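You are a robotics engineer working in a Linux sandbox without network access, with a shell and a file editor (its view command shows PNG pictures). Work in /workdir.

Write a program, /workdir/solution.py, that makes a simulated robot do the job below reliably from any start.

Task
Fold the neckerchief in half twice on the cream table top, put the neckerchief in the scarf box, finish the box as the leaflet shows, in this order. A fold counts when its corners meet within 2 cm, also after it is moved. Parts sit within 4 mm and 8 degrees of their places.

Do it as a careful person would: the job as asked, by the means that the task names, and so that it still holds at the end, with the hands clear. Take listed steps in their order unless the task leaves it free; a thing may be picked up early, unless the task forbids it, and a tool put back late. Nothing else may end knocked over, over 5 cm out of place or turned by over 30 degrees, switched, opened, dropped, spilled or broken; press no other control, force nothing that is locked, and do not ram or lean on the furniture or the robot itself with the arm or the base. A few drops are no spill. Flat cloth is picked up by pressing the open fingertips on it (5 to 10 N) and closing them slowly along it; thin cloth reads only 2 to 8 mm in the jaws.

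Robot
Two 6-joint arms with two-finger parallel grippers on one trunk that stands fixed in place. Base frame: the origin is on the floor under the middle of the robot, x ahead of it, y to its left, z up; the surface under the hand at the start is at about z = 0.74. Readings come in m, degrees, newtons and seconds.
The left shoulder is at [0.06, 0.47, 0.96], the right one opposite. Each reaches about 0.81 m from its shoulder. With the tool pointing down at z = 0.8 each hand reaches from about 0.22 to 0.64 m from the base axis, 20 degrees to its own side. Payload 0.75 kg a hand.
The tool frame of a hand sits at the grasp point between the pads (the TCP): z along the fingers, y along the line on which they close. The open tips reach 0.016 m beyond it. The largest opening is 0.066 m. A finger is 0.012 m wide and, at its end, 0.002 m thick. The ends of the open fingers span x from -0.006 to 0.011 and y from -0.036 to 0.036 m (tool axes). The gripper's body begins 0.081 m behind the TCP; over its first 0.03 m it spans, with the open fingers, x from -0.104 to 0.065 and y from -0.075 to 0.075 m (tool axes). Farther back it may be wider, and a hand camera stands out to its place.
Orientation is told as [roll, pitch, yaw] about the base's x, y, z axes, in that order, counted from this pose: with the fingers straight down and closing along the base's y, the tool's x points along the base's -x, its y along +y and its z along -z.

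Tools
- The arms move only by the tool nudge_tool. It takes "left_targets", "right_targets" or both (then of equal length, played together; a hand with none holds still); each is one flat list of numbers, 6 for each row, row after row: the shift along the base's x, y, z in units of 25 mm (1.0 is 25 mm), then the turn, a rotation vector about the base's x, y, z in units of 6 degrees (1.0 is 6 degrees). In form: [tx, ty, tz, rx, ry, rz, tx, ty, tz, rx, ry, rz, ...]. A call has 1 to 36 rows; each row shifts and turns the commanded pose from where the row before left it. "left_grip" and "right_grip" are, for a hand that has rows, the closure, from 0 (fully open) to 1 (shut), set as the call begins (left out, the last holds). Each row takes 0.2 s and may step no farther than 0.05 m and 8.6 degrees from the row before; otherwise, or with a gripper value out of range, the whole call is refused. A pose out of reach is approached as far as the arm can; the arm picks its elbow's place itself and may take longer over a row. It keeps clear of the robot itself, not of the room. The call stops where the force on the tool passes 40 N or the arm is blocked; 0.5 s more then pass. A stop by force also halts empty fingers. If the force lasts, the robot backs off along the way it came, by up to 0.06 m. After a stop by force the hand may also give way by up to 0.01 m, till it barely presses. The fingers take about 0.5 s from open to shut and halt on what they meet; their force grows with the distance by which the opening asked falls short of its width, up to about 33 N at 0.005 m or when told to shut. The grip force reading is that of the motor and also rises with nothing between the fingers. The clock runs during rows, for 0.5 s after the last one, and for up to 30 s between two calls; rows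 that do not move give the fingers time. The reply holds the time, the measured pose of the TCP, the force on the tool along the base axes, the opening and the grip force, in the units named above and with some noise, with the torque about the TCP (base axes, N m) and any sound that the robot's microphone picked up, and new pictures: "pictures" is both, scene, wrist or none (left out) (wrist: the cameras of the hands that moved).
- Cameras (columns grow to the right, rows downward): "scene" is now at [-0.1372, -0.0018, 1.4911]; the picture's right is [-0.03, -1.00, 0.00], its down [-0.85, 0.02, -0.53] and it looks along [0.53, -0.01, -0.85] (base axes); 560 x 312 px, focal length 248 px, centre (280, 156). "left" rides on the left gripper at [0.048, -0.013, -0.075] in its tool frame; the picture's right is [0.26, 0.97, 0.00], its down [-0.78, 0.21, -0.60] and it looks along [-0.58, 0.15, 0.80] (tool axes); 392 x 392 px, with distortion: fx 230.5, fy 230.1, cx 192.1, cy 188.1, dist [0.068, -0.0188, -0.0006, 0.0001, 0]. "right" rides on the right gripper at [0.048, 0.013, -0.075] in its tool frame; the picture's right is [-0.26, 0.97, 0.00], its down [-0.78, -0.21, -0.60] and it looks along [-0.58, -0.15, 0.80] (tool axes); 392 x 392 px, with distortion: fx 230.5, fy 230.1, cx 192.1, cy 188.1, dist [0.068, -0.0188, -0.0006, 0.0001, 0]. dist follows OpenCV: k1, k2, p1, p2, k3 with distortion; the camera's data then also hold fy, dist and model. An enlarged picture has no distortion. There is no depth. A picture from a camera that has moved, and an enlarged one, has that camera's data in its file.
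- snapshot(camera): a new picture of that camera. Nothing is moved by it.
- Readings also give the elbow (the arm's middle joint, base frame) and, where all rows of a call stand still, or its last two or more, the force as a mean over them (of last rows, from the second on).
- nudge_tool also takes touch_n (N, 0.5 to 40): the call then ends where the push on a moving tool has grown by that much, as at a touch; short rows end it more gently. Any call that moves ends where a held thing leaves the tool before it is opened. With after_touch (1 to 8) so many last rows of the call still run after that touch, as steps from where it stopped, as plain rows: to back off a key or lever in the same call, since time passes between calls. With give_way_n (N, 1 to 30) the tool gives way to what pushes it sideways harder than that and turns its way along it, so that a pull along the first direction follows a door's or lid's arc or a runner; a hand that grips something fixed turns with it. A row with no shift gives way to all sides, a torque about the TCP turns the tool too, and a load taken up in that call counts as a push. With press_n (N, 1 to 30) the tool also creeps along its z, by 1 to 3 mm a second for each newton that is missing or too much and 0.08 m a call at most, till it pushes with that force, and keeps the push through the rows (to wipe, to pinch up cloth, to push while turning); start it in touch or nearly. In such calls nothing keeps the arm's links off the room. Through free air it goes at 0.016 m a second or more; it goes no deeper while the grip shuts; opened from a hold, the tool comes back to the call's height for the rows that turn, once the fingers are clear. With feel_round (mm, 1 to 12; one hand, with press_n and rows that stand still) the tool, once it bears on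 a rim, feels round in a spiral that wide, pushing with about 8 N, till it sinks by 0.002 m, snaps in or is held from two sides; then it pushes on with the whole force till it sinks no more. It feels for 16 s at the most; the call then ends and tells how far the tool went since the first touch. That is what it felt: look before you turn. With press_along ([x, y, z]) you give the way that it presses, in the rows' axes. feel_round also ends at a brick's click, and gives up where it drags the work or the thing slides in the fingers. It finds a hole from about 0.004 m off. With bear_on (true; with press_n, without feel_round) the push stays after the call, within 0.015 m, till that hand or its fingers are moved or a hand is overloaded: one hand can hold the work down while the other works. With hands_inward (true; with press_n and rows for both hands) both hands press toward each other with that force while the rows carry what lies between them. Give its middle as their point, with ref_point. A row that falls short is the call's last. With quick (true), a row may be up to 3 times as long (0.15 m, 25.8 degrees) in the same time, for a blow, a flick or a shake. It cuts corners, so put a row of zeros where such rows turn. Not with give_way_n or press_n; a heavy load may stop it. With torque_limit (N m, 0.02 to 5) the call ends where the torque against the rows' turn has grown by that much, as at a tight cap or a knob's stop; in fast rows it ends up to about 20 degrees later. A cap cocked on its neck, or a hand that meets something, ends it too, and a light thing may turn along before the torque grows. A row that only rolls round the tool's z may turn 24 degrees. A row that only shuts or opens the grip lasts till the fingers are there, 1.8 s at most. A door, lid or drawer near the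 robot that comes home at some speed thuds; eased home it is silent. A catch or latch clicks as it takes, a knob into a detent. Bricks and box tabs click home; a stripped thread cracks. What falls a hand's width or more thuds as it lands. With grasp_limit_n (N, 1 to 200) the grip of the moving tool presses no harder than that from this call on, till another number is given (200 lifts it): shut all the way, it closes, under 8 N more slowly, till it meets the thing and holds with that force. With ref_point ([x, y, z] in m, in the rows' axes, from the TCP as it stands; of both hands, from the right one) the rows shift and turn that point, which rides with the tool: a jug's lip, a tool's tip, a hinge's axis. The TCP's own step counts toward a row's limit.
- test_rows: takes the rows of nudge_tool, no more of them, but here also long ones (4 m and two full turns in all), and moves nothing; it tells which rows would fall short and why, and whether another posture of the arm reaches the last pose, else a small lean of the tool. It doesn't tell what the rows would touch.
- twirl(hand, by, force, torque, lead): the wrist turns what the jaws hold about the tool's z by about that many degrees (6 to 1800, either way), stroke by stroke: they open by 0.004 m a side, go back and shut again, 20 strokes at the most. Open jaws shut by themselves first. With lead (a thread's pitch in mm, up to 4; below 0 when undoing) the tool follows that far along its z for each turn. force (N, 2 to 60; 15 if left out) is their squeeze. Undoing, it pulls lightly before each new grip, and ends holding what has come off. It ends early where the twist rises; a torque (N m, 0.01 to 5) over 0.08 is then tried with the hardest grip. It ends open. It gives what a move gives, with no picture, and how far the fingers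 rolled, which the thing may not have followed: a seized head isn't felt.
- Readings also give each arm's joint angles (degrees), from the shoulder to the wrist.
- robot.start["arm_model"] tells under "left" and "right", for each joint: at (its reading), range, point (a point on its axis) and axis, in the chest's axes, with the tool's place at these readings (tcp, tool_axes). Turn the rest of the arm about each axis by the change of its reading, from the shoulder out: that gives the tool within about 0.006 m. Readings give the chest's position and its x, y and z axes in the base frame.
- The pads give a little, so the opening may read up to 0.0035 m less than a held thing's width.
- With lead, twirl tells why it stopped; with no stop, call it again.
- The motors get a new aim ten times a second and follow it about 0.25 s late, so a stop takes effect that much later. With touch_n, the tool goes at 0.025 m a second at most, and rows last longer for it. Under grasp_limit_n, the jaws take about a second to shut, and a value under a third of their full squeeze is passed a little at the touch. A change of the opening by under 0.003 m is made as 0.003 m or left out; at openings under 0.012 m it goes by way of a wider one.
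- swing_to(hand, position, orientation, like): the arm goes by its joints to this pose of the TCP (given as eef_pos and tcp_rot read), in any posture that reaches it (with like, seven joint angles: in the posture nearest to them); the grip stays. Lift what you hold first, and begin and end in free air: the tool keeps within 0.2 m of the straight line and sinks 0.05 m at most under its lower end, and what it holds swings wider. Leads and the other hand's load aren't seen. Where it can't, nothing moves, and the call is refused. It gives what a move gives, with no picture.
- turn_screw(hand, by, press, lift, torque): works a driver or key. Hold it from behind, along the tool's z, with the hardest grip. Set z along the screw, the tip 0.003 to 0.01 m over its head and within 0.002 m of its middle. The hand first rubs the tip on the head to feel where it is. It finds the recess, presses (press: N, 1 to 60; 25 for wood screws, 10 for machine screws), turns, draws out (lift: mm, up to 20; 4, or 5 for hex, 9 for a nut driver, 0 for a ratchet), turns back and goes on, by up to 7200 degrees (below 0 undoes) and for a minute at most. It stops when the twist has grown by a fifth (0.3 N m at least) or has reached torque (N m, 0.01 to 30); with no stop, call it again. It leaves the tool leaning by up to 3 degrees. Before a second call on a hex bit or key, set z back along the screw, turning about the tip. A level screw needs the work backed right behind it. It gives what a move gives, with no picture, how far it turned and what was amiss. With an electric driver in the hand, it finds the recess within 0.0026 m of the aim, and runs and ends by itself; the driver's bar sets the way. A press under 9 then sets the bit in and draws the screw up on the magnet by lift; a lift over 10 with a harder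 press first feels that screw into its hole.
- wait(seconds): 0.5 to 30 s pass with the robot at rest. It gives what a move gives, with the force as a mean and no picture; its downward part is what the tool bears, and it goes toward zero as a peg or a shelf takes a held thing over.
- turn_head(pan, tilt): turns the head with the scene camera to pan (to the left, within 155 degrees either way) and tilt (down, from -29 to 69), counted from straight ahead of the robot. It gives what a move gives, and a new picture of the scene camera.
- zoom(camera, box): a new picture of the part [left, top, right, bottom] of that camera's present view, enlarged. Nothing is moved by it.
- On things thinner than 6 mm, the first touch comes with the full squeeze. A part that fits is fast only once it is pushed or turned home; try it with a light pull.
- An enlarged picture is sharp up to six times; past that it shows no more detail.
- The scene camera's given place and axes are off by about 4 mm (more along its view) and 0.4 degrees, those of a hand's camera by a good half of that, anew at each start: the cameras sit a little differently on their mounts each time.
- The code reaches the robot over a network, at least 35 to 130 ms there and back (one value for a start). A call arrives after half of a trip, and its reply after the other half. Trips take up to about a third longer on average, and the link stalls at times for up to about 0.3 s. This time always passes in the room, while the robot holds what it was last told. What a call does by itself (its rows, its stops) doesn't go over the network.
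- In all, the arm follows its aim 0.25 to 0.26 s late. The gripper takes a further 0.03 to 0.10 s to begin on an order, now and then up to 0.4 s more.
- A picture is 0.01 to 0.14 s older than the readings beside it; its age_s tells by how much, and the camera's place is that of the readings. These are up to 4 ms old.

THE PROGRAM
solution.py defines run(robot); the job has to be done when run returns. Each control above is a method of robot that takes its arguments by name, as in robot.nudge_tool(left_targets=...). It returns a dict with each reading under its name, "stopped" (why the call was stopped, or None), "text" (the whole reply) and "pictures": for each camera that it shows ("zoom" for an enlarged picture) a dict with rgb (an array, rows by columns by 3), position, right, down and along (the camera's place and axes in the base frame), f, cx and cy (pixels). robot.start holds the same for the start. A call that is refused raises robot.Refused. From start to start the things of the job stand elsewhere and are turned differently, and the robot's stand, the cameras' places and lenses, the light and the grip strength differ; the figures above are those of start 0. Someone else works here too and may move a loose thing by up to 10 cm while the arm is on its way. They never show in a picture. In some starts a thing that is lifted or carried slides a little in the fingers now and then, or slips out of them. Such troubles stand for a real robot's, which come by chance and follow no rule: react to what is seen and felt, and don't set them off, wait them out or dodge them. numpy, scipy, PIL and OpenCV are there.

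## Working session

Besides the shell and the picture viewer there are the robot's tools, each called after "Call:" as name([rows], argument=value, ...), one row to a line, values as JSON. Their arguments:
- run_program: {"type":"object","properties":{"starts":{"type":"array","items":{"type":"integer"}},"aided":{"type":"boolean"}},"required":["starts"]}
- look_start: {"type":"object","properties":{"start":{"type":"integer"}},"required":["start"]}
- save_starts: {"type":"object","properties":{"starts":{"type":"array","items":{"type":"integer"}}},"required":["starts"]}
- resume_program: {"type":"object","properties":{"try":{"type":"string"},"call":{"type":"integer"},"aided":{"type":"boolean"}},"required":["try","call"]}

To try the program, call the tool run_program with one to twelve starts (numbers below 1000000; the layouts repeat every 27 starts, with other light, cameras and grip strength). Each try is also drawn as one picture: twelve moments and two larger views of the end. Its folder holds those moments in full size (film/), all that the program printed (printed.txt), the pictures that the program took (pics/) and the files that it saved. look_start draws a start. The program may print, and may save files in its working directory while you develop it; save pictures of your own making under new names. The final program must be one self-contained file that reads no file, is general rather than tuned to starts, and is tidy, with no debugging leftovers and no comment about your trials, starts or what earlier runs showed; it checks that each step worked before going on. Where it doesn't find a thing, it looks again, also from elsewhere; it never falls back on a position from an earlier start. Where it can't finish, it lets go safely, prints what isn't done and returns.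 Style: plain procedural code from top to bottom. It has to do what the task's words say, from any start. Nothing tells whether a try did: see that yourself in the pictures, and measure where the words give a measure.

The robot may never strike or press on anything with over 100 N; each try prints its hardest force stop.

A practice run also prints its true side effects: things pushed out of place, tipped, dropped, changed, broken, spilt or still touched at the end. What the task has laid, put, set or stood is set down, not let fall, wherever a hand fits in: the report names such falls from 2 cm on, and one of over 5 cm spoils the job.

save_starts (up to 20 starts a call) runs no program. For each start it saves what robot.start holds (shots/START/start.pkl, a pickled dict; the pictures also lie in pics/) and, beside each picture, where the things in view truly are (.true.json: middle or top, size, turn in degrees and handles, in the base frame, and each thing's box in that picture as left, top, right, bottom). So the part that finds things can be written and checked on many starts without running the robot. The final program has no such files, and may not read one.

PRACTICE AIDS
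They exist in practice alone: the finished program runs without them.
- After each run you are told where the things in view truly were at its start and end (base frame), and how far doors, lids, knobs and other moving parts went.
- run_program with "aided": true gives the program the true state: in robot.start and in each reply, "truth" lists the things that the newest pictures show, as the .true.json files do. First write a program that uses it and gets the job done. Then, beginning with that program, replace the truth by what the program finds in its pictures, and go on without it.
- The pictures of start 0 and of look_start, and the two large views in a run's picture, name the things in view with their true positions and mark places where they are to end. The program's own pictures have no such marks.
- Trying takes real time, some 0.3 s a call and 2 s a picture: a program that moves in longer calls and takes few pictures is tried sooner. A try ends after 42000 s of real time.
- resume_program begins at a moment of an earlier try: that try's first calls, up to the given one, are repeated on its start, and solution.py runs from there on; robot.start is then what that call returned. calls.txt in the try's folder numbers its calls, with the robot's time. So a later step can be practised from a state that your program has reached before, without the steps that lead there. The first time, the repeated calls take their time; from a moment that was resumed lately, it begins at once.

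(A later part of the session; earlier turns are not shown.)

```bash
cd /workdir; ls dev tmp | head -150; wc -l dev/p*.py; cat dev/p7b_fold.py
```

```text
dev:
arm.py
base0.py
build.py
ed.py
m_all.py
m_cal.py
m_g.py
m_look.py
m_t.py
m_u.py
m_x.py
m_y.py
mock.py
off.py
p1_core.py
p2_calib.py
p3_see.py
p4_gifts.py
p5_lid.py
p6_print.py
p7_cloth.py
p7b_fold.py
p7c_job.py
p8_dev.py
vis.py
x_util.py

tmp:
a.png
aw.py
b.png
bord.py
c.png
c1.py
c2.py
c3.py
c4a.txt
c4b.txt
chain.py
chain2.py
chain3.py
chain4.py
chain5.py
chain6.py
chain7.py
chain8.py
chain9.py
chk.py
corn.py
cz.py
cz2.py
dr.py
e.py
e1.py
e2.py
e3.py
fc.py
fc1.py
fc95.txt
fl.py
gifts.py
gl.py
gp.py
gp2.py
gp3.py
gv.py
hist.py
hv.py
inbox.py
k1.py
k10.py
k11.py
k12.py
k2.py
k3.py
k4.py
k5.py
k6.py
k9.py
l1.py
l2.py
l3.py
last.sh
lay.py
lay2.py
m0.png
m12.png
m24.png
m_arch.py
m_carry.py
m_takes.py
m_x103.py
many.py
mg.py
mock
mock.out
mont.py
multi.py
p3_v101.py
p4_v101.py
p7_094.py
p7b_094.py
p7b_old.py
p7b_scoop.py
p7b_v099.py
p7c_v099.py
pairs.py
pk.py
pk2.py
r1.py
rt.py
seat.py
show.py
states.py
stp.py
stp2.py
sum.py
t1.py
t2.py
t3.py
t4.py
t5.py
t6.py
t7.py
t8.py
t9.py
tips.py
tr.py
us.py
v.py
v103
v104
v108
v111
v2.py
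x_util_old.py
xp.py
xv.py
   468 dev/p1_core.py
   217 dev/p2_calib.py
   171 dev/p3_see.py
   457 dev/p4_gifts.py
   171 dev/p5_lid.py
   205 dev/p6_print.py
   373 dev/p7_cloth.py
   315 dev/p7b_fold.py
   178 dev/p7c_job.py
    83 dev/p8_dev.py
  2638 total


# ---------------------------------------------------------------- folding

MIDDLE_HOLD = np.array([CLOTH / 2, 0.014])
MIDDLE_PATCHES = [patch((CLOTH / 2 - half, CLOTH / 2 + half), (0.006, depth)) for half, depth in ((0.06, 0.15), (0.09, 0.18), (0.045, 0.21))]


def ahead():
    """How much farther off than usual the table begins."""
    return max(W["near"] - 0.222, 0.0)


def edge_middle(plan, edge):
    """The sheet at the middle of an edge, set along it by the dots and by the stripe's length from the corners."""
    sheet, stripe = edge[3, 0], 0.0172
    middle = on_sheet(sheet, (CLOTH / 2, stripe))
    fits = [fit_print(plan, sheet, uv) for uv in MIDDLE_PATCHES]
    shifts = [0.0] + [(on_sheet(fit, (CLOTH / 2, stripe)) - middle) @ sheet[1] for fit, miss in fits if miss < 0.15]
    for first, way in ((0, 1), (6, -1)):
        if all((i, 0) in edge for i in range(first, 3, way)):
            points = [on_sheet(edge[i, 0], (NODES[i] - way * (NODES[0] - stripe) * (i == first), stripe)) for i in range(first, 3 + way, way)]
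            shifts.append(way * (CLOTH / 2 - stripe - sum(map(dist, points, points[1:]))))
    note("middle", np.array(shifts) * 1000)
    return np.vstack([sheet[0] + np.median(shifts) * sheet[1], sheet[1:]])


def pinch_pair(plan, spots, exact=False):
    """Both hands pinch their spots (xy, yaw, lean), after a close look."""
    hover(spots)
    seen = {hand: close_look(hand, plan, spot[0]) for hand, spot in spots.items()}
    return all(xy is not None for xy in seen.values()) and pinch({hand: (seen[hand], *spots[hand][1:]) for hand in spots}, 0.0, exact)


def middle_spots(plan, edges):
    """Pinches (xy, yaw, lean) for both hands at the middles of two opposite edges; None if there are none."""
    choices = []
    for pair in zip(edges, edges[2:] + edges[:2]):
        if all((3, 0) in edge for edge in pair) and pair[0][3, 0][2] @ heading(-90) > 0.6:
            sheets = {hand: edge_middle(plan, edge) for hand, edge in zip(HANDS, pair)}
            spots, total = {}, 0
            for hand, sheet in sheets.items():
                xy = on_sheet(sheet, MIDDLE_HOLD)
                cost, yaw, lean = pinch_choice(hand, xy, sheet[1], bearing(sheet[2]))
                spots[hand], total = (xy, yaw, lean), total + cost
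            choices.append((total, spots))
    cost, spots = min(choices, key=lambda choice: choice[0], default=(np.inf, None))
    return spots if cost < 4 else None


def bar_poses(grips, x, y, height, line, rolls, toes=(0, 0)):
    """The hands' poses at the ends of a fold that runs from the right hand to the left one in the direction `line`.

    grips: each hand's distance from the fold's middle and its yaw from `line`.
    rolls: the hands' turns about the fold; toes: their leans toward its middle.
    """
    poses = {}
    for hand, roll, toe in zip(HANDS, np.broadcast_to(rolls, 2), toes):
        half, yaw = grips[hand]
        point = above(np.array([x, y]) + SIDE[hand] * half * heading(line), height)
        R = turn(np.append(-np.radians(roll) * heading(line), 0)) @ tool_pose(point, line + yaw, -SIDE[hand] * toe, line)[:3, :3]
        poses[hand] = frame(point - TIP * R[:, 2], R)
    return poses


def fold_pose(xy, height, line, roll, toe):
    """The right hand's pose on a fold that it holds alone."""
    return bar_poses(dict.fromkeys(HANDS, (0.0, 180)), *xy, height, line, roll, (0, toe))["right"]


def carry_bar(grips, path, step=0.03, **options):
    """Takes the fold through (x, y, height, line, rolls, toes); tells whether it has got there and is still held."""
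    poses = [bar_poses(grips, *point) for point in path]
    glide({hand: [both[hand] for both in poses] for hand in HANDS}, step, **options)
    note("bar", [((pose(hand) - poses[-1][hand])[:3, 3] * 1000).round() for hand in HANDS], [opening(hand) for hand in HANDS])
    return holds_cloth(*HANDS) and all(gap(pose(hand), poses[-1][hand])[0] < 0.04 for hand in HANDS)


def lay_bar(grips, path, tag):
    """Lets the cloth hang still at the path's first point, then lays it down briskly, so that its hems do not tuck under."""
    if not carry_bar(grips, path[:1], rest=8):
        return False
    oc("hang" + tag)
    mark("hang" + tag)
    return carry_bar(grips, path[1:], 0.145, swivel=22.0, quick=True, rest=1)


def leave_fold(*hands):
    still(hands, 3, dict.fromkeys(hands, 0.02))
    glide({hand: [shifted(pose(hand), -0.03 * pose(hand)[:3, 2]), shifted(pose(hand), -0.05 * pose(hand)[:3, 2] + 0.04 * UP)]
           for hand in hands}, step=0.012)


FIRST_LAY = [(0.59, 0.185, 95), (0.51, 0.165, 100), (0.435, 0.13, 95), (0.393, 0.09, 78), (0.373, 0.055, 60), (0.361, 0.03, 46),
             (0.355, 0.016, 36)]


def first_fold(plan, spots):
    """Lifts the cloth by the middles of two edges, so that it hangs double, and lays it down toward the robot."""
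    if not pinch_pair(plan, spots, True):
        return False
    left, right = (spots[hand][0] for hand in HANDS)
    middle, line = (left + right) / 2, wrap(bearing(left - right) - 90) + 90
    grips = {hand: (0.182, 180 * round((yaw - line) / 180)) for hand, (_, yaw, _) in spots.items()}
    out, y = ahead(), W["fold line"]
    lay = [(x + out, y, height, 90, roll, (-5, -5)) for x, height, roll in FIRST_LAY]
    if not carry_bar(grips, [(*middle, 0.12, line, 0), (*middle, 0.24, line, 10), (0.48 + out, y, 0.25, 90, 24), (0.55 + out, y, 0.24, 90, 70), lay[0]]):
        return False
    if not lay_bar(grips, lay, "A"):
        return False
    carry_bar(grips, [(0.32 + out, y, 0.014, 90, 18), (0.262 + out, y, 0.014, 90, 0)], 0.015)
    meet("laidA")
    leave_fold(*HANDS)
    return True


def cloth_ends(plan, start, way):
    """How far the cloth goes on from a point in this way."""
    filled = cloth_outline(plan)[1].astype(np.float32)
    steps = np.arange(0, 0.25, 0.001)
    inside = map_coordinates(filled, ((start + steps[:, None] * unit(way) - plan["low"]) / plan["cell"]).T, order=1)
    return float(steps[np.argmax(np.r_[inside[:-1], 0] < 0.5)])


def lower_edge(plan, xy, way):
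    """How far from xy the cloth ends in this way, between the fingers."""
    steps = np.arange(-0.02, 0.03, 0.0005)
    points = xy + steps[:, None, None] * way + np.linspace(-0.018, 0.018, 37)[:, None] * [-way[1], way[0]]
    red = map_coordinates(plan["red"].astype(np.float32), np.moveaxis((points - plan["low"]) / plan["cell"], -1, 0), order=1)
    return float(steps[red.mean(1) > 0.5].max(initial=steps[0]))


def pinch_step(plan, xy, out):
    """The right hand pinches both layers at their open edge. On two free layers it would take only the upper one.

    So the leaning tips stand on the strip by which the lower layer juts out, and its ridge lifts the upper one into the pads.
    """
    yaw = bearing(out)
    axes, aim = np.array([out, heading(yaw + 90)]), np.array([0.008, -0.0015])
    lean = next((lean for lean in (30, 34, 38) if reaches("right", tool_pose(above(xy + out * 0.02, 0.0), yaw, lean))), 42)
    hover({"right": (xy, yaw, lean)})
    xy = close_look("right", plan, xy)
    if xy is None:
        return False
    for within in (1.0, 1.1, 1.25, 1.5, 1.8):
        press_on({"right": (xy + aim @ axes, yaw, lean)}, 0.005)
        view = hand_view("right")
        strip = lower_edge(cloth_plan(view, xy - 0.06, xy + 0.06, cell=0.001), xy, out)
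        miss = axes @ (apply(pose("right"), [0.0095, 0, TIP])[:2] - xy) - [np.clip(strip - 0.0035, strip / 2, 0.006), 0]
        dump("step", (view, xy, out))
        note("step", strip * 1000, miss * 1000)
        if strip < 0.002:
            return False
        if (abs(miss) < within * np.array([0.0016, 0.0022])).all():
            gather(["right"])
            dump("drawn", see_cloth()["view"]); meet("drawn")  # DEV
            return holds_cloth("right")
        aim -= np.clip(0.8 * miss, -0.006, 0.006)
    return False


SECOND_LAY = [(0.61, 0.212, 78), (0.48, 0.177, 74), (0.412, 0.087, 60), (0.387, 0.035, 48), (0.38, 0.018, 42)]
TRAIL = 0.14                                # the square swings round behind a hand like a trailer of this length


def second_fold(plan, rim, spine, out):
    """Lifts the doubled cloth by the middles of its open edge and of its fold, and lays it down again."""
    if not pinch_step(plan, rim, out):
        return False
    yaw, aside = bearing(out), 41 + 250 * rim[1]
    glide({"right": [fold_pose(tips("right")[:2], 0.016, yaw + 180, aside, 8)]}, step=0.01, rest=1)
    xy = spine + out * 0.011
    lean = next((lean for lean in (0, 4) if reaches("left", tool_pose(above(xy, 0.0), yaw, lean))), 8)
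    hover({"left": (xy, yaw, lean)}, 0.1)
    seen = close_look("left", plan, xy)
    press_true({"left": (xy if seen is None else seen, yaw, lean)}, 0.002)
    length = dist(tips("left")[:2], tips("right")[:2])
    gather(["left"])
    note("length", length)
    mark("heldB")
    grips = dict.fromkeys(HANDS, (length / 2, 180))
    if holds_cloth(*HANDS) and turn_bar(grips, aside) and lay_bar(grips, second_lay(), "B"):
        meet("laidB")
        mark("laidB")
        leave_square()


def second_lay():
    return [(x + ahead(), W["middle"], height, 93, roll, (12, 12)) for x, height, roll in SECOND_LAY]


def turn_bar(grips, aside):
    """Lifts a fold that runs away from the robot and turns it crosswise. The right wrist can follow only if it is bent over."""
    middle = (tips("left") + tips("right"))[:2] / 2
    lift(HANDS, 0.04)
    if not carry_bar(grips, [(*(middle + [0.005, 0.01]), 0.13, 180, (-5, aside + 10), (4, 8)),
                             (*(middle + [0.02, 0.025]), 0.22, 170, (0, aside + 15), (5, 10)), (0.42, 0.0, 0.24, 140, (40, 60), (14, 10))]):
        return False
    cross_wrist("right", -16)
    x, y, _, *grip = second_lay()[0]
    return carry_bar(grips, [(0.48, y / 2, 0.245, 100, 68, (14, 8)), (x, y, 0.235, *grip)])


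def leave_square():
    """Lets go of the square. The left hand first draws it round by its closed corner, till that points toward the robot."""
    leave_fold("right")
    park("right")
    meet("right off")
    xy, trailing, path = tips("left")[:2], -42.0, []
    twist = yaw_of("left") - trailing
    while trailing < 25:
        xy = xy - 0.012 * heading(trailing + 78)
        trailing += np.degrees(0.012 / TRAIL)
        path.append((*xy, 0.02, trailing + twist))
    haul({"left": path})
    leave_fold("left")


SCOOP_SPAN = 0.034


def scoop_pose(xy, way, lean):
    """The pose in which the lower fingertip stands on the table at xy and points this way."""
    T = tool_pose(above(xy, 0.0), way + 90, lean, way)
    return shifted(T, (SCOOP_SPAN / 2 + 0.002) * T[:3, 1] * np.sign(T[2, 1]) + 0.002 * UP)


def scoop(target, inward):
    """The right hand slides one finger under the cloth as far as `target`, about in the direction `inward`, and shuts."""
    blocks = blocks_but("cloth")
    for lean, way in ((lean, inward + by) for lean in (45, 35) for by in (0, -10, 10, -20, 20, -30, 30, -40)):
        over = tool_pose(above(target - 0.02 * heading(way), 0.1), way + 90, 20, way)
        start, end = scoop_pose(target - 0.044 * heading(way), way, lean), scoop_pose(target, way, lean)
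        if (outward("right", target) - way > 20 and clearance(gripper_points(start, SCOOP_SPAN), blocks) > 0.018
                and reaches("right", over) and reaches("right", over, shifted(start, UP * 0.06), start, end, margin=-0.1)):
            break
    else:
        raise Trouble("the folded neckerchief cannot be reached")
    swing({"right": over}, grips={"right": SCOOP_SPAN})
    come_down({"right": start}, SCOOP_SPAN)
    still(["right"], 6, press_n=3, press_along=[0, 0, -1])
    note("scoop", target, inward, way, lean, (pose("right") - start)[:3, 3] * 1000)
    peek("scoop", ["right"])
    step = np.r_[(end - pose("right"))[:2, 3] / 16, 0, 0, 0, 0]
    nudge({"right": [step] * 16 + [np.zeros(6)] * 2}, press_n=3, press_along=[0, 0, -1])
    note("slid", (pose("right") - end)[:3, 3] * 1000)
    peek("slid", ["right"])
    still(["right"], 10, {"right": 0}, press_n=3, press_along=[0, 0, -1], grasp_limit_n=8)
    note("scooped", opening("right"))
    lift(["right"], 0.02)
    note("raised", opening("right"))
    return holds_cloth("right")


BOX_WAY = [(0.04, 0.08), (0.04, 0.045), (-0.055, -0.051)]       # this and the next are in the box's frame
COMPARTMENT, COMPARTMENT_HALF, BOX_FLOOR = np.array([-0.029, 0.0]), 0.123, 0.004


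def overhang(plan, corner, way, across):
    """How far lower layers jut out in this way at a corner of the upper one."""
    outline = plan["low"] + cloth_outline(plan)[0] * plan["cell"] - corner
    outline = outline[(abs(outline @ unit(across)) < 0.03) & (outline @ unit(way) > -0.03)]
    return float(np.percentile(outline @ unit(way), 90)) if len(outline) else np.inf


def share_covered(plan):
    return cloth_outline(plan)[1].sum() * (plan["cell"] / CLOTH) ** 2


def square_in_box():
    """Of a cloth that lies well folded at the box: the shift that would centre it, and its turn from the walls. Otherwise None."""
    view = look_at(carton_corners("box", W["box"]), 0.02)
    plan = cloth_plan(view, W["box"][:2] - [0.2, 0.2], W["box"][:2] + [0.16, 0.22], BOX_FLOOR + 0.003)
    dump("boxed", view)
    sheets = flat_part(plan, [sheet for sheet, _ in find_corners(plan, 0.5)])
    if (0, 0) not in sheets or len(sheets) < 3 or share_covered(plan) > 0.32:
        return None
    corner, u, v = sheets[0, 0]
    juts = overhang(plan, corner, -u, v), overhang(plan, corner, -v, u)
    sheet = sheets.get((1, 1), sheets[0, 0])
    shift = apply(flat_frame(W["box"]), [*COMPARTMENT, 0])[:2] - on_sheet(sheet, (CLOTH / 4, CLOTH / 4))
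    turned = wrap(bearing(sheet[1] + sheet[2]) - 45 - W["box"][2], 90)
    note("IN BOX", np.array(juts) * 1000, len(sheets), share_covered(plan), shift * 1000, turned)
    return (shift, turned) if max(juts) < 0.018 else None


def draw_into_box(trailing):
    """The right hand draws the square, whose middle lies in the direction `trailing` from it, over the box's wall.

    It never pushes the cloth, and the last stretch, across the compartment, turns the square in line with the walls.
    """
    box, xy = flat_frame(W["box"]), tips("right")[:2]
    twist, path = yaw_of("right") - trailing, []
    goals = apply(box, np.c_[BOX_WAY, np.zeros(len(BOX_WAY))])[:, :2]
    for goal in goals:
        while dist(xy, goal) > 0.008 and len(path) < 120:
            turned = np.clip(wrap(bearing(xy - goal) - trailing), -75, 75)
            xy = xy - 0.01 * heading(trailing + turned)
            trailing += np.degrees(0.01 / TRAIL * np.sin(np.radians(turned)))
            to_wall = apply(np.linalg.inv(box), [*xy, 0])[1] - SHAPES["box"][0][1]
            height = min(np.interp(to_wall, (0.03, 0.13), (0.075, 0.03)), np.interp(dist(xy, goals[-1]), (0, 0.15), (0.028, 0.075)))
            yaw = np.clip(trailing + twist, *outward("right", xy) + np.array([-155, 155]))
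            path.append((*xy, height, yaw))
    path = leaning_poses("right", path[1::2] + path[-1:])
    note("draw", len(path), trailing)
    for part in (path[:1], path[1:]):
        glide({"right": part}, step=0.021, rest=1)
        if not holds_cloth("right") or gap(pose("right"), part[-1])[0] > 0.03:
            return
    square = square_in_box()
    shift = 0.025 * unit(goals[-1] - goals[-2]) if square is None else square[0]
    xy = np.clip(apply(np.linalg.inv(box), [*(tips("right")[:2] + shift), 0])[:2], (-0.1, -0.098), (0.0, 0.0))
    glide({"right": [tool_pose(above(apply(box, [*xy, 0]), 0.022), yaw)]}, step=0.01, rest=1)
    still(["right"], 3, {"right": 0.02})
    lift(["right"], 0.08)
```

```bash
cd /workdir; cat dev/p7c_job.py; cat dev/m_x.py; cat dev/m_all.py; cat dev/p8_dev.py
```

```text
# ---------------------------------------------------------------- the neckerchief, from the heap into the box

def edge_holds(plan, corner, corners):
    """Where the edge that begins at a flat corner can be pinched: (length from the corner, sheet)."""
    holds = [(CORNER_HOLD[0], corner)] + follow_edge(plan, corner)
    for other in corners:
        way = unit(other[0] - corner[0])
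        if 0.3 < dist(other[0], corner[0]) < 0.41 and other[2] @ corner[2] > 0.5 and min(corner[1] @ way, -other[1] @ way) > 0.8:
            return holds + [(CLOTH - CORNER_HOLD[0], np.array([on_sheet(other, (CLOTH, 0)), -other[1], other[2]]))]
    return holds


def edge_pair(plan, corners):
    """Pinches (xy, yaw, lean) for both hands on one edge, as far apart as can be, with the length of edge between them
    and the way in which the cloth lies from it; None if there are none."""
    ways, best = [way for sheet in corners for way in (sheet, flipped(sheet))], (0.2, None)
    for corner in ways:
        holds = edge_holds(plan, corner, ways)
        if holds[-1][0] - holds[0][0] < best[0]:
            continue
        pinches = {hand: [(u, xy, *pinch_choice(hand, xy, sheet[1], wrap(bearing(sheet[1]) - 90, 180)))
                          for u, sheet in holds for xy in [on_sheet(sheet, (u, CORNER_HOLD[1]))]] for hand in HANDS}
        for u, left, cost, *left_grip in pinches["left"]:
            for v, right, more, *right_grip in pinches["right"]:
                score = abs(u - v) - 0.008 * (cost + more) + 0.03 * (unit(left - right)[1] - 1)
                if score > best[0] and left[1] > right[1] and dist(left, right) > 0.19:
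                    best = score, ({"left": (left, *left_grip), "right": (right, *right_grip)}, abs(u - v), corner[2])
    return best[1]


def spread_by_edge(plan, spots, length, inward):
    if pinch_pair(plan, spots):
        line = bearing(spots["left"][0] - spots["right"][0])
        yaws = {hand: 180 * round((yaw + 90 - line) / 180) for hand, (_, yaw, _) in spots.items()}
        note("edge pair", length, line, yaws)
        lay_flat(length + 0.01, yaws, inward @ heading(line - 90) > 0)


def spread_from_heap(plan, attempt):
    holds = hang_by_two_corners(plan, attempt)
    if holds is not None:
        lay_flat(CLOTH - 0.052, {hand: hold["twist"] - SIDE[hand] * 45 for hand, hold in holds.items()}, True)


def cloth_astray():
    """Whether much of the cloth lies on the box or the lid, or away from the middle of the table."""
    cartons = np.vstack([carton_blocks(name) for name in SHAPES])
    return len(W["cloth"]) > 0 and np.mean([abs(xy[1] - cloth_middle()) > 0.3 or xy[0] > 0.7 or clearance([above(xy, 0.0)], cartons) < 0
                                            for xy in W["cloth"]]) > 0.3


def fetch_cloth(attempt):
    """Pinches the cloth where it lies, clear of the box's walls, and lifts it to the middle of the table."""
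    middle, box = np.median(W["cloth"], axis=0), flat_frame(W["box"])
    hand = "right" if middle[1] < cloth_middle() else "left"
    in_box = np.abs(apply(np.linalg.inv(box), np.c_[W["cloth"], np.zeros(len(W["cloth"]))])[:, :2] - [-0.029, 0]).max(1) < 0.085
    for k in np.argsort(np.linalg.norm(W["cloth"] - middle, axis=1))[attempt % 3:]:
        xy, way = W["cloth"][k], W["box"][2] + 45 * (attempt % 4 // 2) + 90 * (attempt % 2)
        cost, yaw, lean = (0, wrap(way, 180), 0) if in_box[k] and hand == "right" else pinch_choice(hand, xy, heading(way))
        if cost < 3:
            hover({hand: (xy, yaw, lean)})
            if pinch({hand: (xy, yaw, lean)}, 0.008):
                haul({hand: [(*xy, 0.25, yaw), (*(xy + unit(shoulder(hand)[:2] - xy) * 0.05), 0.42, yaw),
                             (0.36, cloth_middle() + SIDE[hand] * 0.1, 0.4, outward(hand, (0.36, 0)))]})
            return


def fold_point(plan, sheets, i):
    """Where the i-th line of nodes goes round the fold, and how much longer the print makes the half under it."""
    j = max(j for k, j in sheets if k == i and j < 3)
    inner = on_sheet(sheets[i, j], NODES[[i, j]])
    rest = cloth_ends(plan, inner, sheets[i, j][2])
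    point = inner + unit(sheets[i, j][2]) * rest
    return point, CLOTH - NODES[j] - rest - dist(point, on_sheet(sheets[i, 0], (NODES[i], 0)))


def read_fold(plan, edges):
    """Of a cloth that is well folded once: the middles of its open edge and of its fold, and the way from the fold to
    that edge. Otherwise None."""
    for edge in edges:
        if all(node in edge for node in ((0, 0), (3, 0), (6, 0), (3, 2))) and edge[3, 0][2][0] < -0.9 and 0.45 < share_covered(plan) < 0.58:
            for i, u, side in ((0, 0, -1), (6, CLOTH, 1)):
                sheet = edge[i, 0]
                corner, out, aside = on_sheet(sheet, (u, 0)), -sheet[2], side * sheet[1]
                step, shear, longer = overhang(plan, corner, out, aside), overhang(plan, corner, aside, out), fold_point(plan, edge, i)[1]
                note("ONCE", np.array([step, shear, longer]) * 1000)
                if not (-0.002 < step < 0.013 and shear < 0.01 and -0.005 < longer < 0.026):
                    return None
            sheet = edge_middle(plan, edge)
            return on_sheet(sheet, (CLOTH / 2, 0)), fold_point(plan, edge, 3)[0], heading(bearing(sheet[1] * np.sign(sheet[1][1])) - 90)
    return None


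def read_square(plan, sheets):
    """Of a cloth that is well folded twice: its sheets, told so that v runs toward the last fold. Otherwise None."""
    if not all(node in sheets for node in ((0, 0), (0, 1), (1, 0), (1, 1))) or not 0.21 < share_covered(plan) < 0.31:
        return None
    turned = {(j, i): flipped(sheet) for (i, j), sheet in sheets.items()}
    sheets, turned = sorted((sheets, turned), key=lambda told: told[1, 1][2] @ heading(40))
    corner, u, v = sheets[0, 0]
    juts = overhang(plan, corner, -u, v), overhang(plan, corner, -v, u)
    longer = fold_point(plan, sheets, 1)[1], fold_point(plan, turned, 1)[1]
    note("TWICE", np.array([*juts, *longer]) * 1000, share_covered(plan))
    return sheets if max(juts) < 0.0135 and juts[1] > 0 and -0.015 < longer[0] < 0.022 and -0.014 < longer[1] < 0.026 else None


def box_square(plan, sheets, attempt):
    """Takes the square next to its closed corner, which stands a little off the table, and draws it into the box."""
    sheet = sheets.get((2, 2), sheets[1, 1])
    inner = on_sheet(sheet, (CLOTH / 2 - (0.031, 0.019, 0.049)[attempt % 3], 0.15))
    target = inner + unit(sheet[2]) * (cloth_ends(plan, inner, sheet[2]) - 0.014)
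    box = locate_carton("box")[0]
    W["box"] = W["box"] if box is None else box
    if scoop(target, bearing(-sheet[1] - sheet[2])):
        draw_into_box(bearing(on_sheet(sheet, (CLOTH / 4, CLOTH / 4)) - target))


def cloth_boxed():
    """Whether the cloth lies folded in its compartment."""
    inside = [clearance([above(xy, 0.0)], carton_blocks("box")) < 0 for xy in W["cloth"]]
    square = square_in_box() if np.sum(inside) > 0.6 * len(inside) else None
    if square is None:
        return False
    meet("BOXED")
    shift, turned = square
    return CLOTH / 4 * abs(heading(turned)).sum() + abs(shift @ flat_frame(W["box"])[:2, :2]).max() < COMPARTMENT_HALF + 0.035


def next_step(attempt, done):
    """Looks at the cloth and gives what comes next for it: a function and its arguments. `done` lists the earlier steps."""
    def fresh(step, times=2):
        return done[-times:] != [step] * times
    if cloth_astray():
        return fetch_cloth, attempt
    plan = see_cloth()
    found = find_corners(plan, 0.4)
    corners = [sheet for sheet, _ in found]
    edges = by_edges(flat_part(plan, corners))
    note("NODES", len(corners), len(edges[0]))
    true_state(plan)  # DEV
    square = read_square(plan, edges[0]) if fresh(box_square, 4) else None
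    if square is not None:
        return box_square, plan, square, done.count(box_square)
    fold = read_fold(plan, edges) if fresh(second_fold) else None
    if fold is not None:
        return second_fold, plan, *fold
    # The far corners of the spread cloth stay outside as they are. One that laying has not flattened must go elsewhere.
    spread = len(edges[0]) >= (40 if done[-1:] == [spread_by_edge] else 44)
    curled, weary = W.pop("curled", False) and spread, done.count(spread_from_heap) + done.count(spread_by_edge) > 7
    spots = middle_spots(plan, edges) if fresh(first_fold) and spread and (far_corners_clean(plan, found) or weary) else None
    if spots is not None:
        return first_fold, plan, spots
    pair = edge_pair(plan, corners) if fresh(spread_by_edge, 3) and not curled else None
    if pair is not None:
        return spread_by_edge, plan, *pair
    return spread_from_heap, plan, [step is spread_from_heap for step in [None, *done][::-1]].index(False)


def fold_into_box():
    done = []
    for attempt in range(40):
        try:
            clear_the_table()
            mark("look")
            if cloth_boxed():
                return
            step, *arguments = next_step(attempt, done)
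            if W["reply"]["time_s"] > OPT["until"] or len(done) >= OPT["steps"]: break  # DEV
            done.append(step)
            note("STEP", step.__name__)
            step(*arguments)
        except (Trouble, W["robot"].Refused) as trouble:
            note("TROUBLE", trouble, where())
            unload()
        put_down()
    raise Trouble("the neckerchief is not folded and in the box")
def stag(tag):
    c=meet(tag)
    if c is not None: note('REL',(c[:,:2]-c[:,:2].mean(0)).T*1000,'len',c[:,0].mean()-tips('left')[0])
def main(V):
    grips=dict.fromkeys(HANDS,(.1832/2,180))
    note(turn_bar(grips,51)); way_up=[]
    for rolls in ((78,74,60,48,42),(60,56,52,46,42),(92,90,70,52,42),(78,74,60,48,42)):
        lay=[(*p[:4],r,p[5]) for p,r in zip(second_lay(),rolls)]
        if way_up: carry_bar(grips,way_up+[(*lay[0][:2],.235,*lay[0][3:])])
        note(lay_bar(grips,lay,'B')); stag('laid'); V.append(see_cloth()['view'])
        way_up=[(x,y,h+.02,*rest) for x,y,h,*rest in lay[:0:-1]]
    leave_square(); put_down(); stag('left'); V.append(see_cloth()['view'])
    OPT.update(until=9999,steps=1)
    fold_into_box(); V.append(see_cloth()['view'])
run=guarded(main)
OPT.update(until=1000,steps=30,gifts=760)
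def run(robot):
    V=[]
    def stage(f,*a):
        try: f(*a); note('DONE',f.__name__,*a); return True
        except Exception as e:
            note('EXC',f.__name__,repr(e)[:200],where())
            try: put_down()
            except Exception as e: note('EXC2',repr(e)[:200],where())
    if begin(robot) and not stage(calibrate): return
    if stage(fold_into_box) and W['reply']['time_s']<OPT['gifts']:
        mark('gifts')
        stage(pack_gifts)
        park(*HANDS); V.append(look_at(carton_corners('box',W['box']),.02)); meet('END'); mark('lid')
        stage(close_box); park(*HANDS)
    dump('x',V)
    if 'MOCK' not in globals(): W['robot'].turn_head(pan=0,tilt=-25)


# ======== development only
import pickle, base64, zlib, time
np.set_printoptions(precision=3, suppress=True, linewidth=200)
LOG = open("log.txt", "w")
CALLS = [0]; CPU = [0]
def note(*a):
    print("%.0f #%d" % (W["reply"]["time_s"], CALLS[0]), *a, file=LOG, flush=True)
class Tap:
    def __init__(self, robot): self._r = robot; self.start = robot.start; self.Refused = robot.Refused
    def __getattr__(self, name):
        def call(**kw):
            cpu = time.process_time() - CPU[0]; r = getattr(self._r, name)(**kw); CALLS[0] += 1; CPU[0] = time.process_time()
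            if kw.get('quick'): note('quick rows', len(kw.get('left_targets', kw.get('right_targets'))) // 6, 'took %.2f cpu %.2f' % (r['time_s'] - W['reply']['time_s'], cpu))
            if r.get("truth"):
                for t in r["truth"]: TRUTH[t["name"] + ("" if "centre" in t else " top")] = t
            if r.get("stopped") and "as much as was asked" not in r["stopped"] or "short" in r["text"]:
                note("!!", name, r.get("stopped"), [l for l in r["text"].split("\n") if "short" in l])
            for l in r["text"].split("\n"):
                if "sound" in l or "hear" in l: note("~~", l)
            return r
        return call
TRUTH = {}
def mark(name):
    if "MOCK" in globals(): return
    pickle.dump(({k: v for k, v in W.items() if k != "robot" and isinstance(k, str)}, CALLS[0]), open("mark_%03d_%s.pkl" % (CALLS[0], name), "wb"))
    note("MARK", name, CALLS[0])
def dump(name, obj):
    pickle.dump((obj, {k: v for k, v in W.items() if k != "robot" and isinstance(k, str)}, dict(TRUTH)), open("%03d_%s.pkl" % (CALLS[0], name), "wb"))
def begin(robot):
    if STATE:
        st = robot.start
        key = min(STATE, key=lambda k: abs(k[-1] - st.get("time_s", k[-1])) + (np.abs(np.array(k[:-1]) - st["left_joint angles"]).sum() if "left_joint angles" in st else 0))
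        state, n = pickle.loads(zlib.decompress(base64.b64decode(STATE[key])))
        W.update(state); W["robot"] = Tap(robot); CALLS[0] = n; W["reply"]["pictures"] = {}
        if "left_eef_pos" in robot.start: W["reply"] = robot.start
        note("resumed", n, list(st)[:6]); look()
        return False
    W.update(robot=Tap(robot), reply=robot.start, table=0.74, scene={"mount": np.eye(4)})
    load_arms(robot.start)
    return True
def oc(tag=''):
    look()
    if 'neckerchief' not in TRUTH: return None
    t=TRUTH['neckerchief']; note(tag,np.array(t['own_corners']).ravel(),t['lies_open']); return np.array(t['own_corners'])
def st(tag,h):
    r=W['reply']; note(tag,tips(h),r[h+'_ft_force'],r[h+'_grip_width'],r[h+'_gripper_force'])
PEEK=[0]
def peek(tag,hands):
    if PEEK[0]:
        for h in hands: dump("peek_%s_%s"%(tag,h),hand_view(h))
def meet(tag):
    c=oc(tag)
    if c is not None:
        d=sorted((round(1000*dist(c[i],c[j])),i,j) for i in range(4) for j in range(i)); note(tag,'MEET',d[:2],'max',d[-1][0])
    return c
OFFSET={'left':0,'right':0}
def hanging(tag):
    c=oc()
    if c is None: return
    for h in HANDS:
        t=tips(h); k=np.argsort(abs(c[:,1]-t[1]))[:2]; note(tag,h,k,[(c[i]-t)*1000 for i in sorted(k)])
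OPT={}
import os
def pick(options):
    k=len(os.listdir('/workdir/runs')); note('PICK',k,options[k%len(options)]); return options[k%len(options)]
C0=[None]
def drawn(tag):
    c=oc()
    if c is not None and C0[0] is not None: note('DRAWN',tag,((c-C0[0])[:,1]*1000).round())
SHOTS=[]
def where():
    import traceback, sys
    return '<'.join(f.name for f in traceback.extract_tb(sys.exc_info()[2])[::-1])
def true_state(plan):
    c=meet('STATE'); dump('state',plan['view'])
    if c is None: return 'open'
    d=sorted(dist(c[i],c[j]) for i in range(4) for j in range(i))
    if d[-1]<.02: return 'twice'
    o=TRUTH['neckerchief']['lies_open']
    if d[1]<.02 and .34<d[2] and d[-1]<.42 and .42<o<.58: return 'once'
    return 'open'
```

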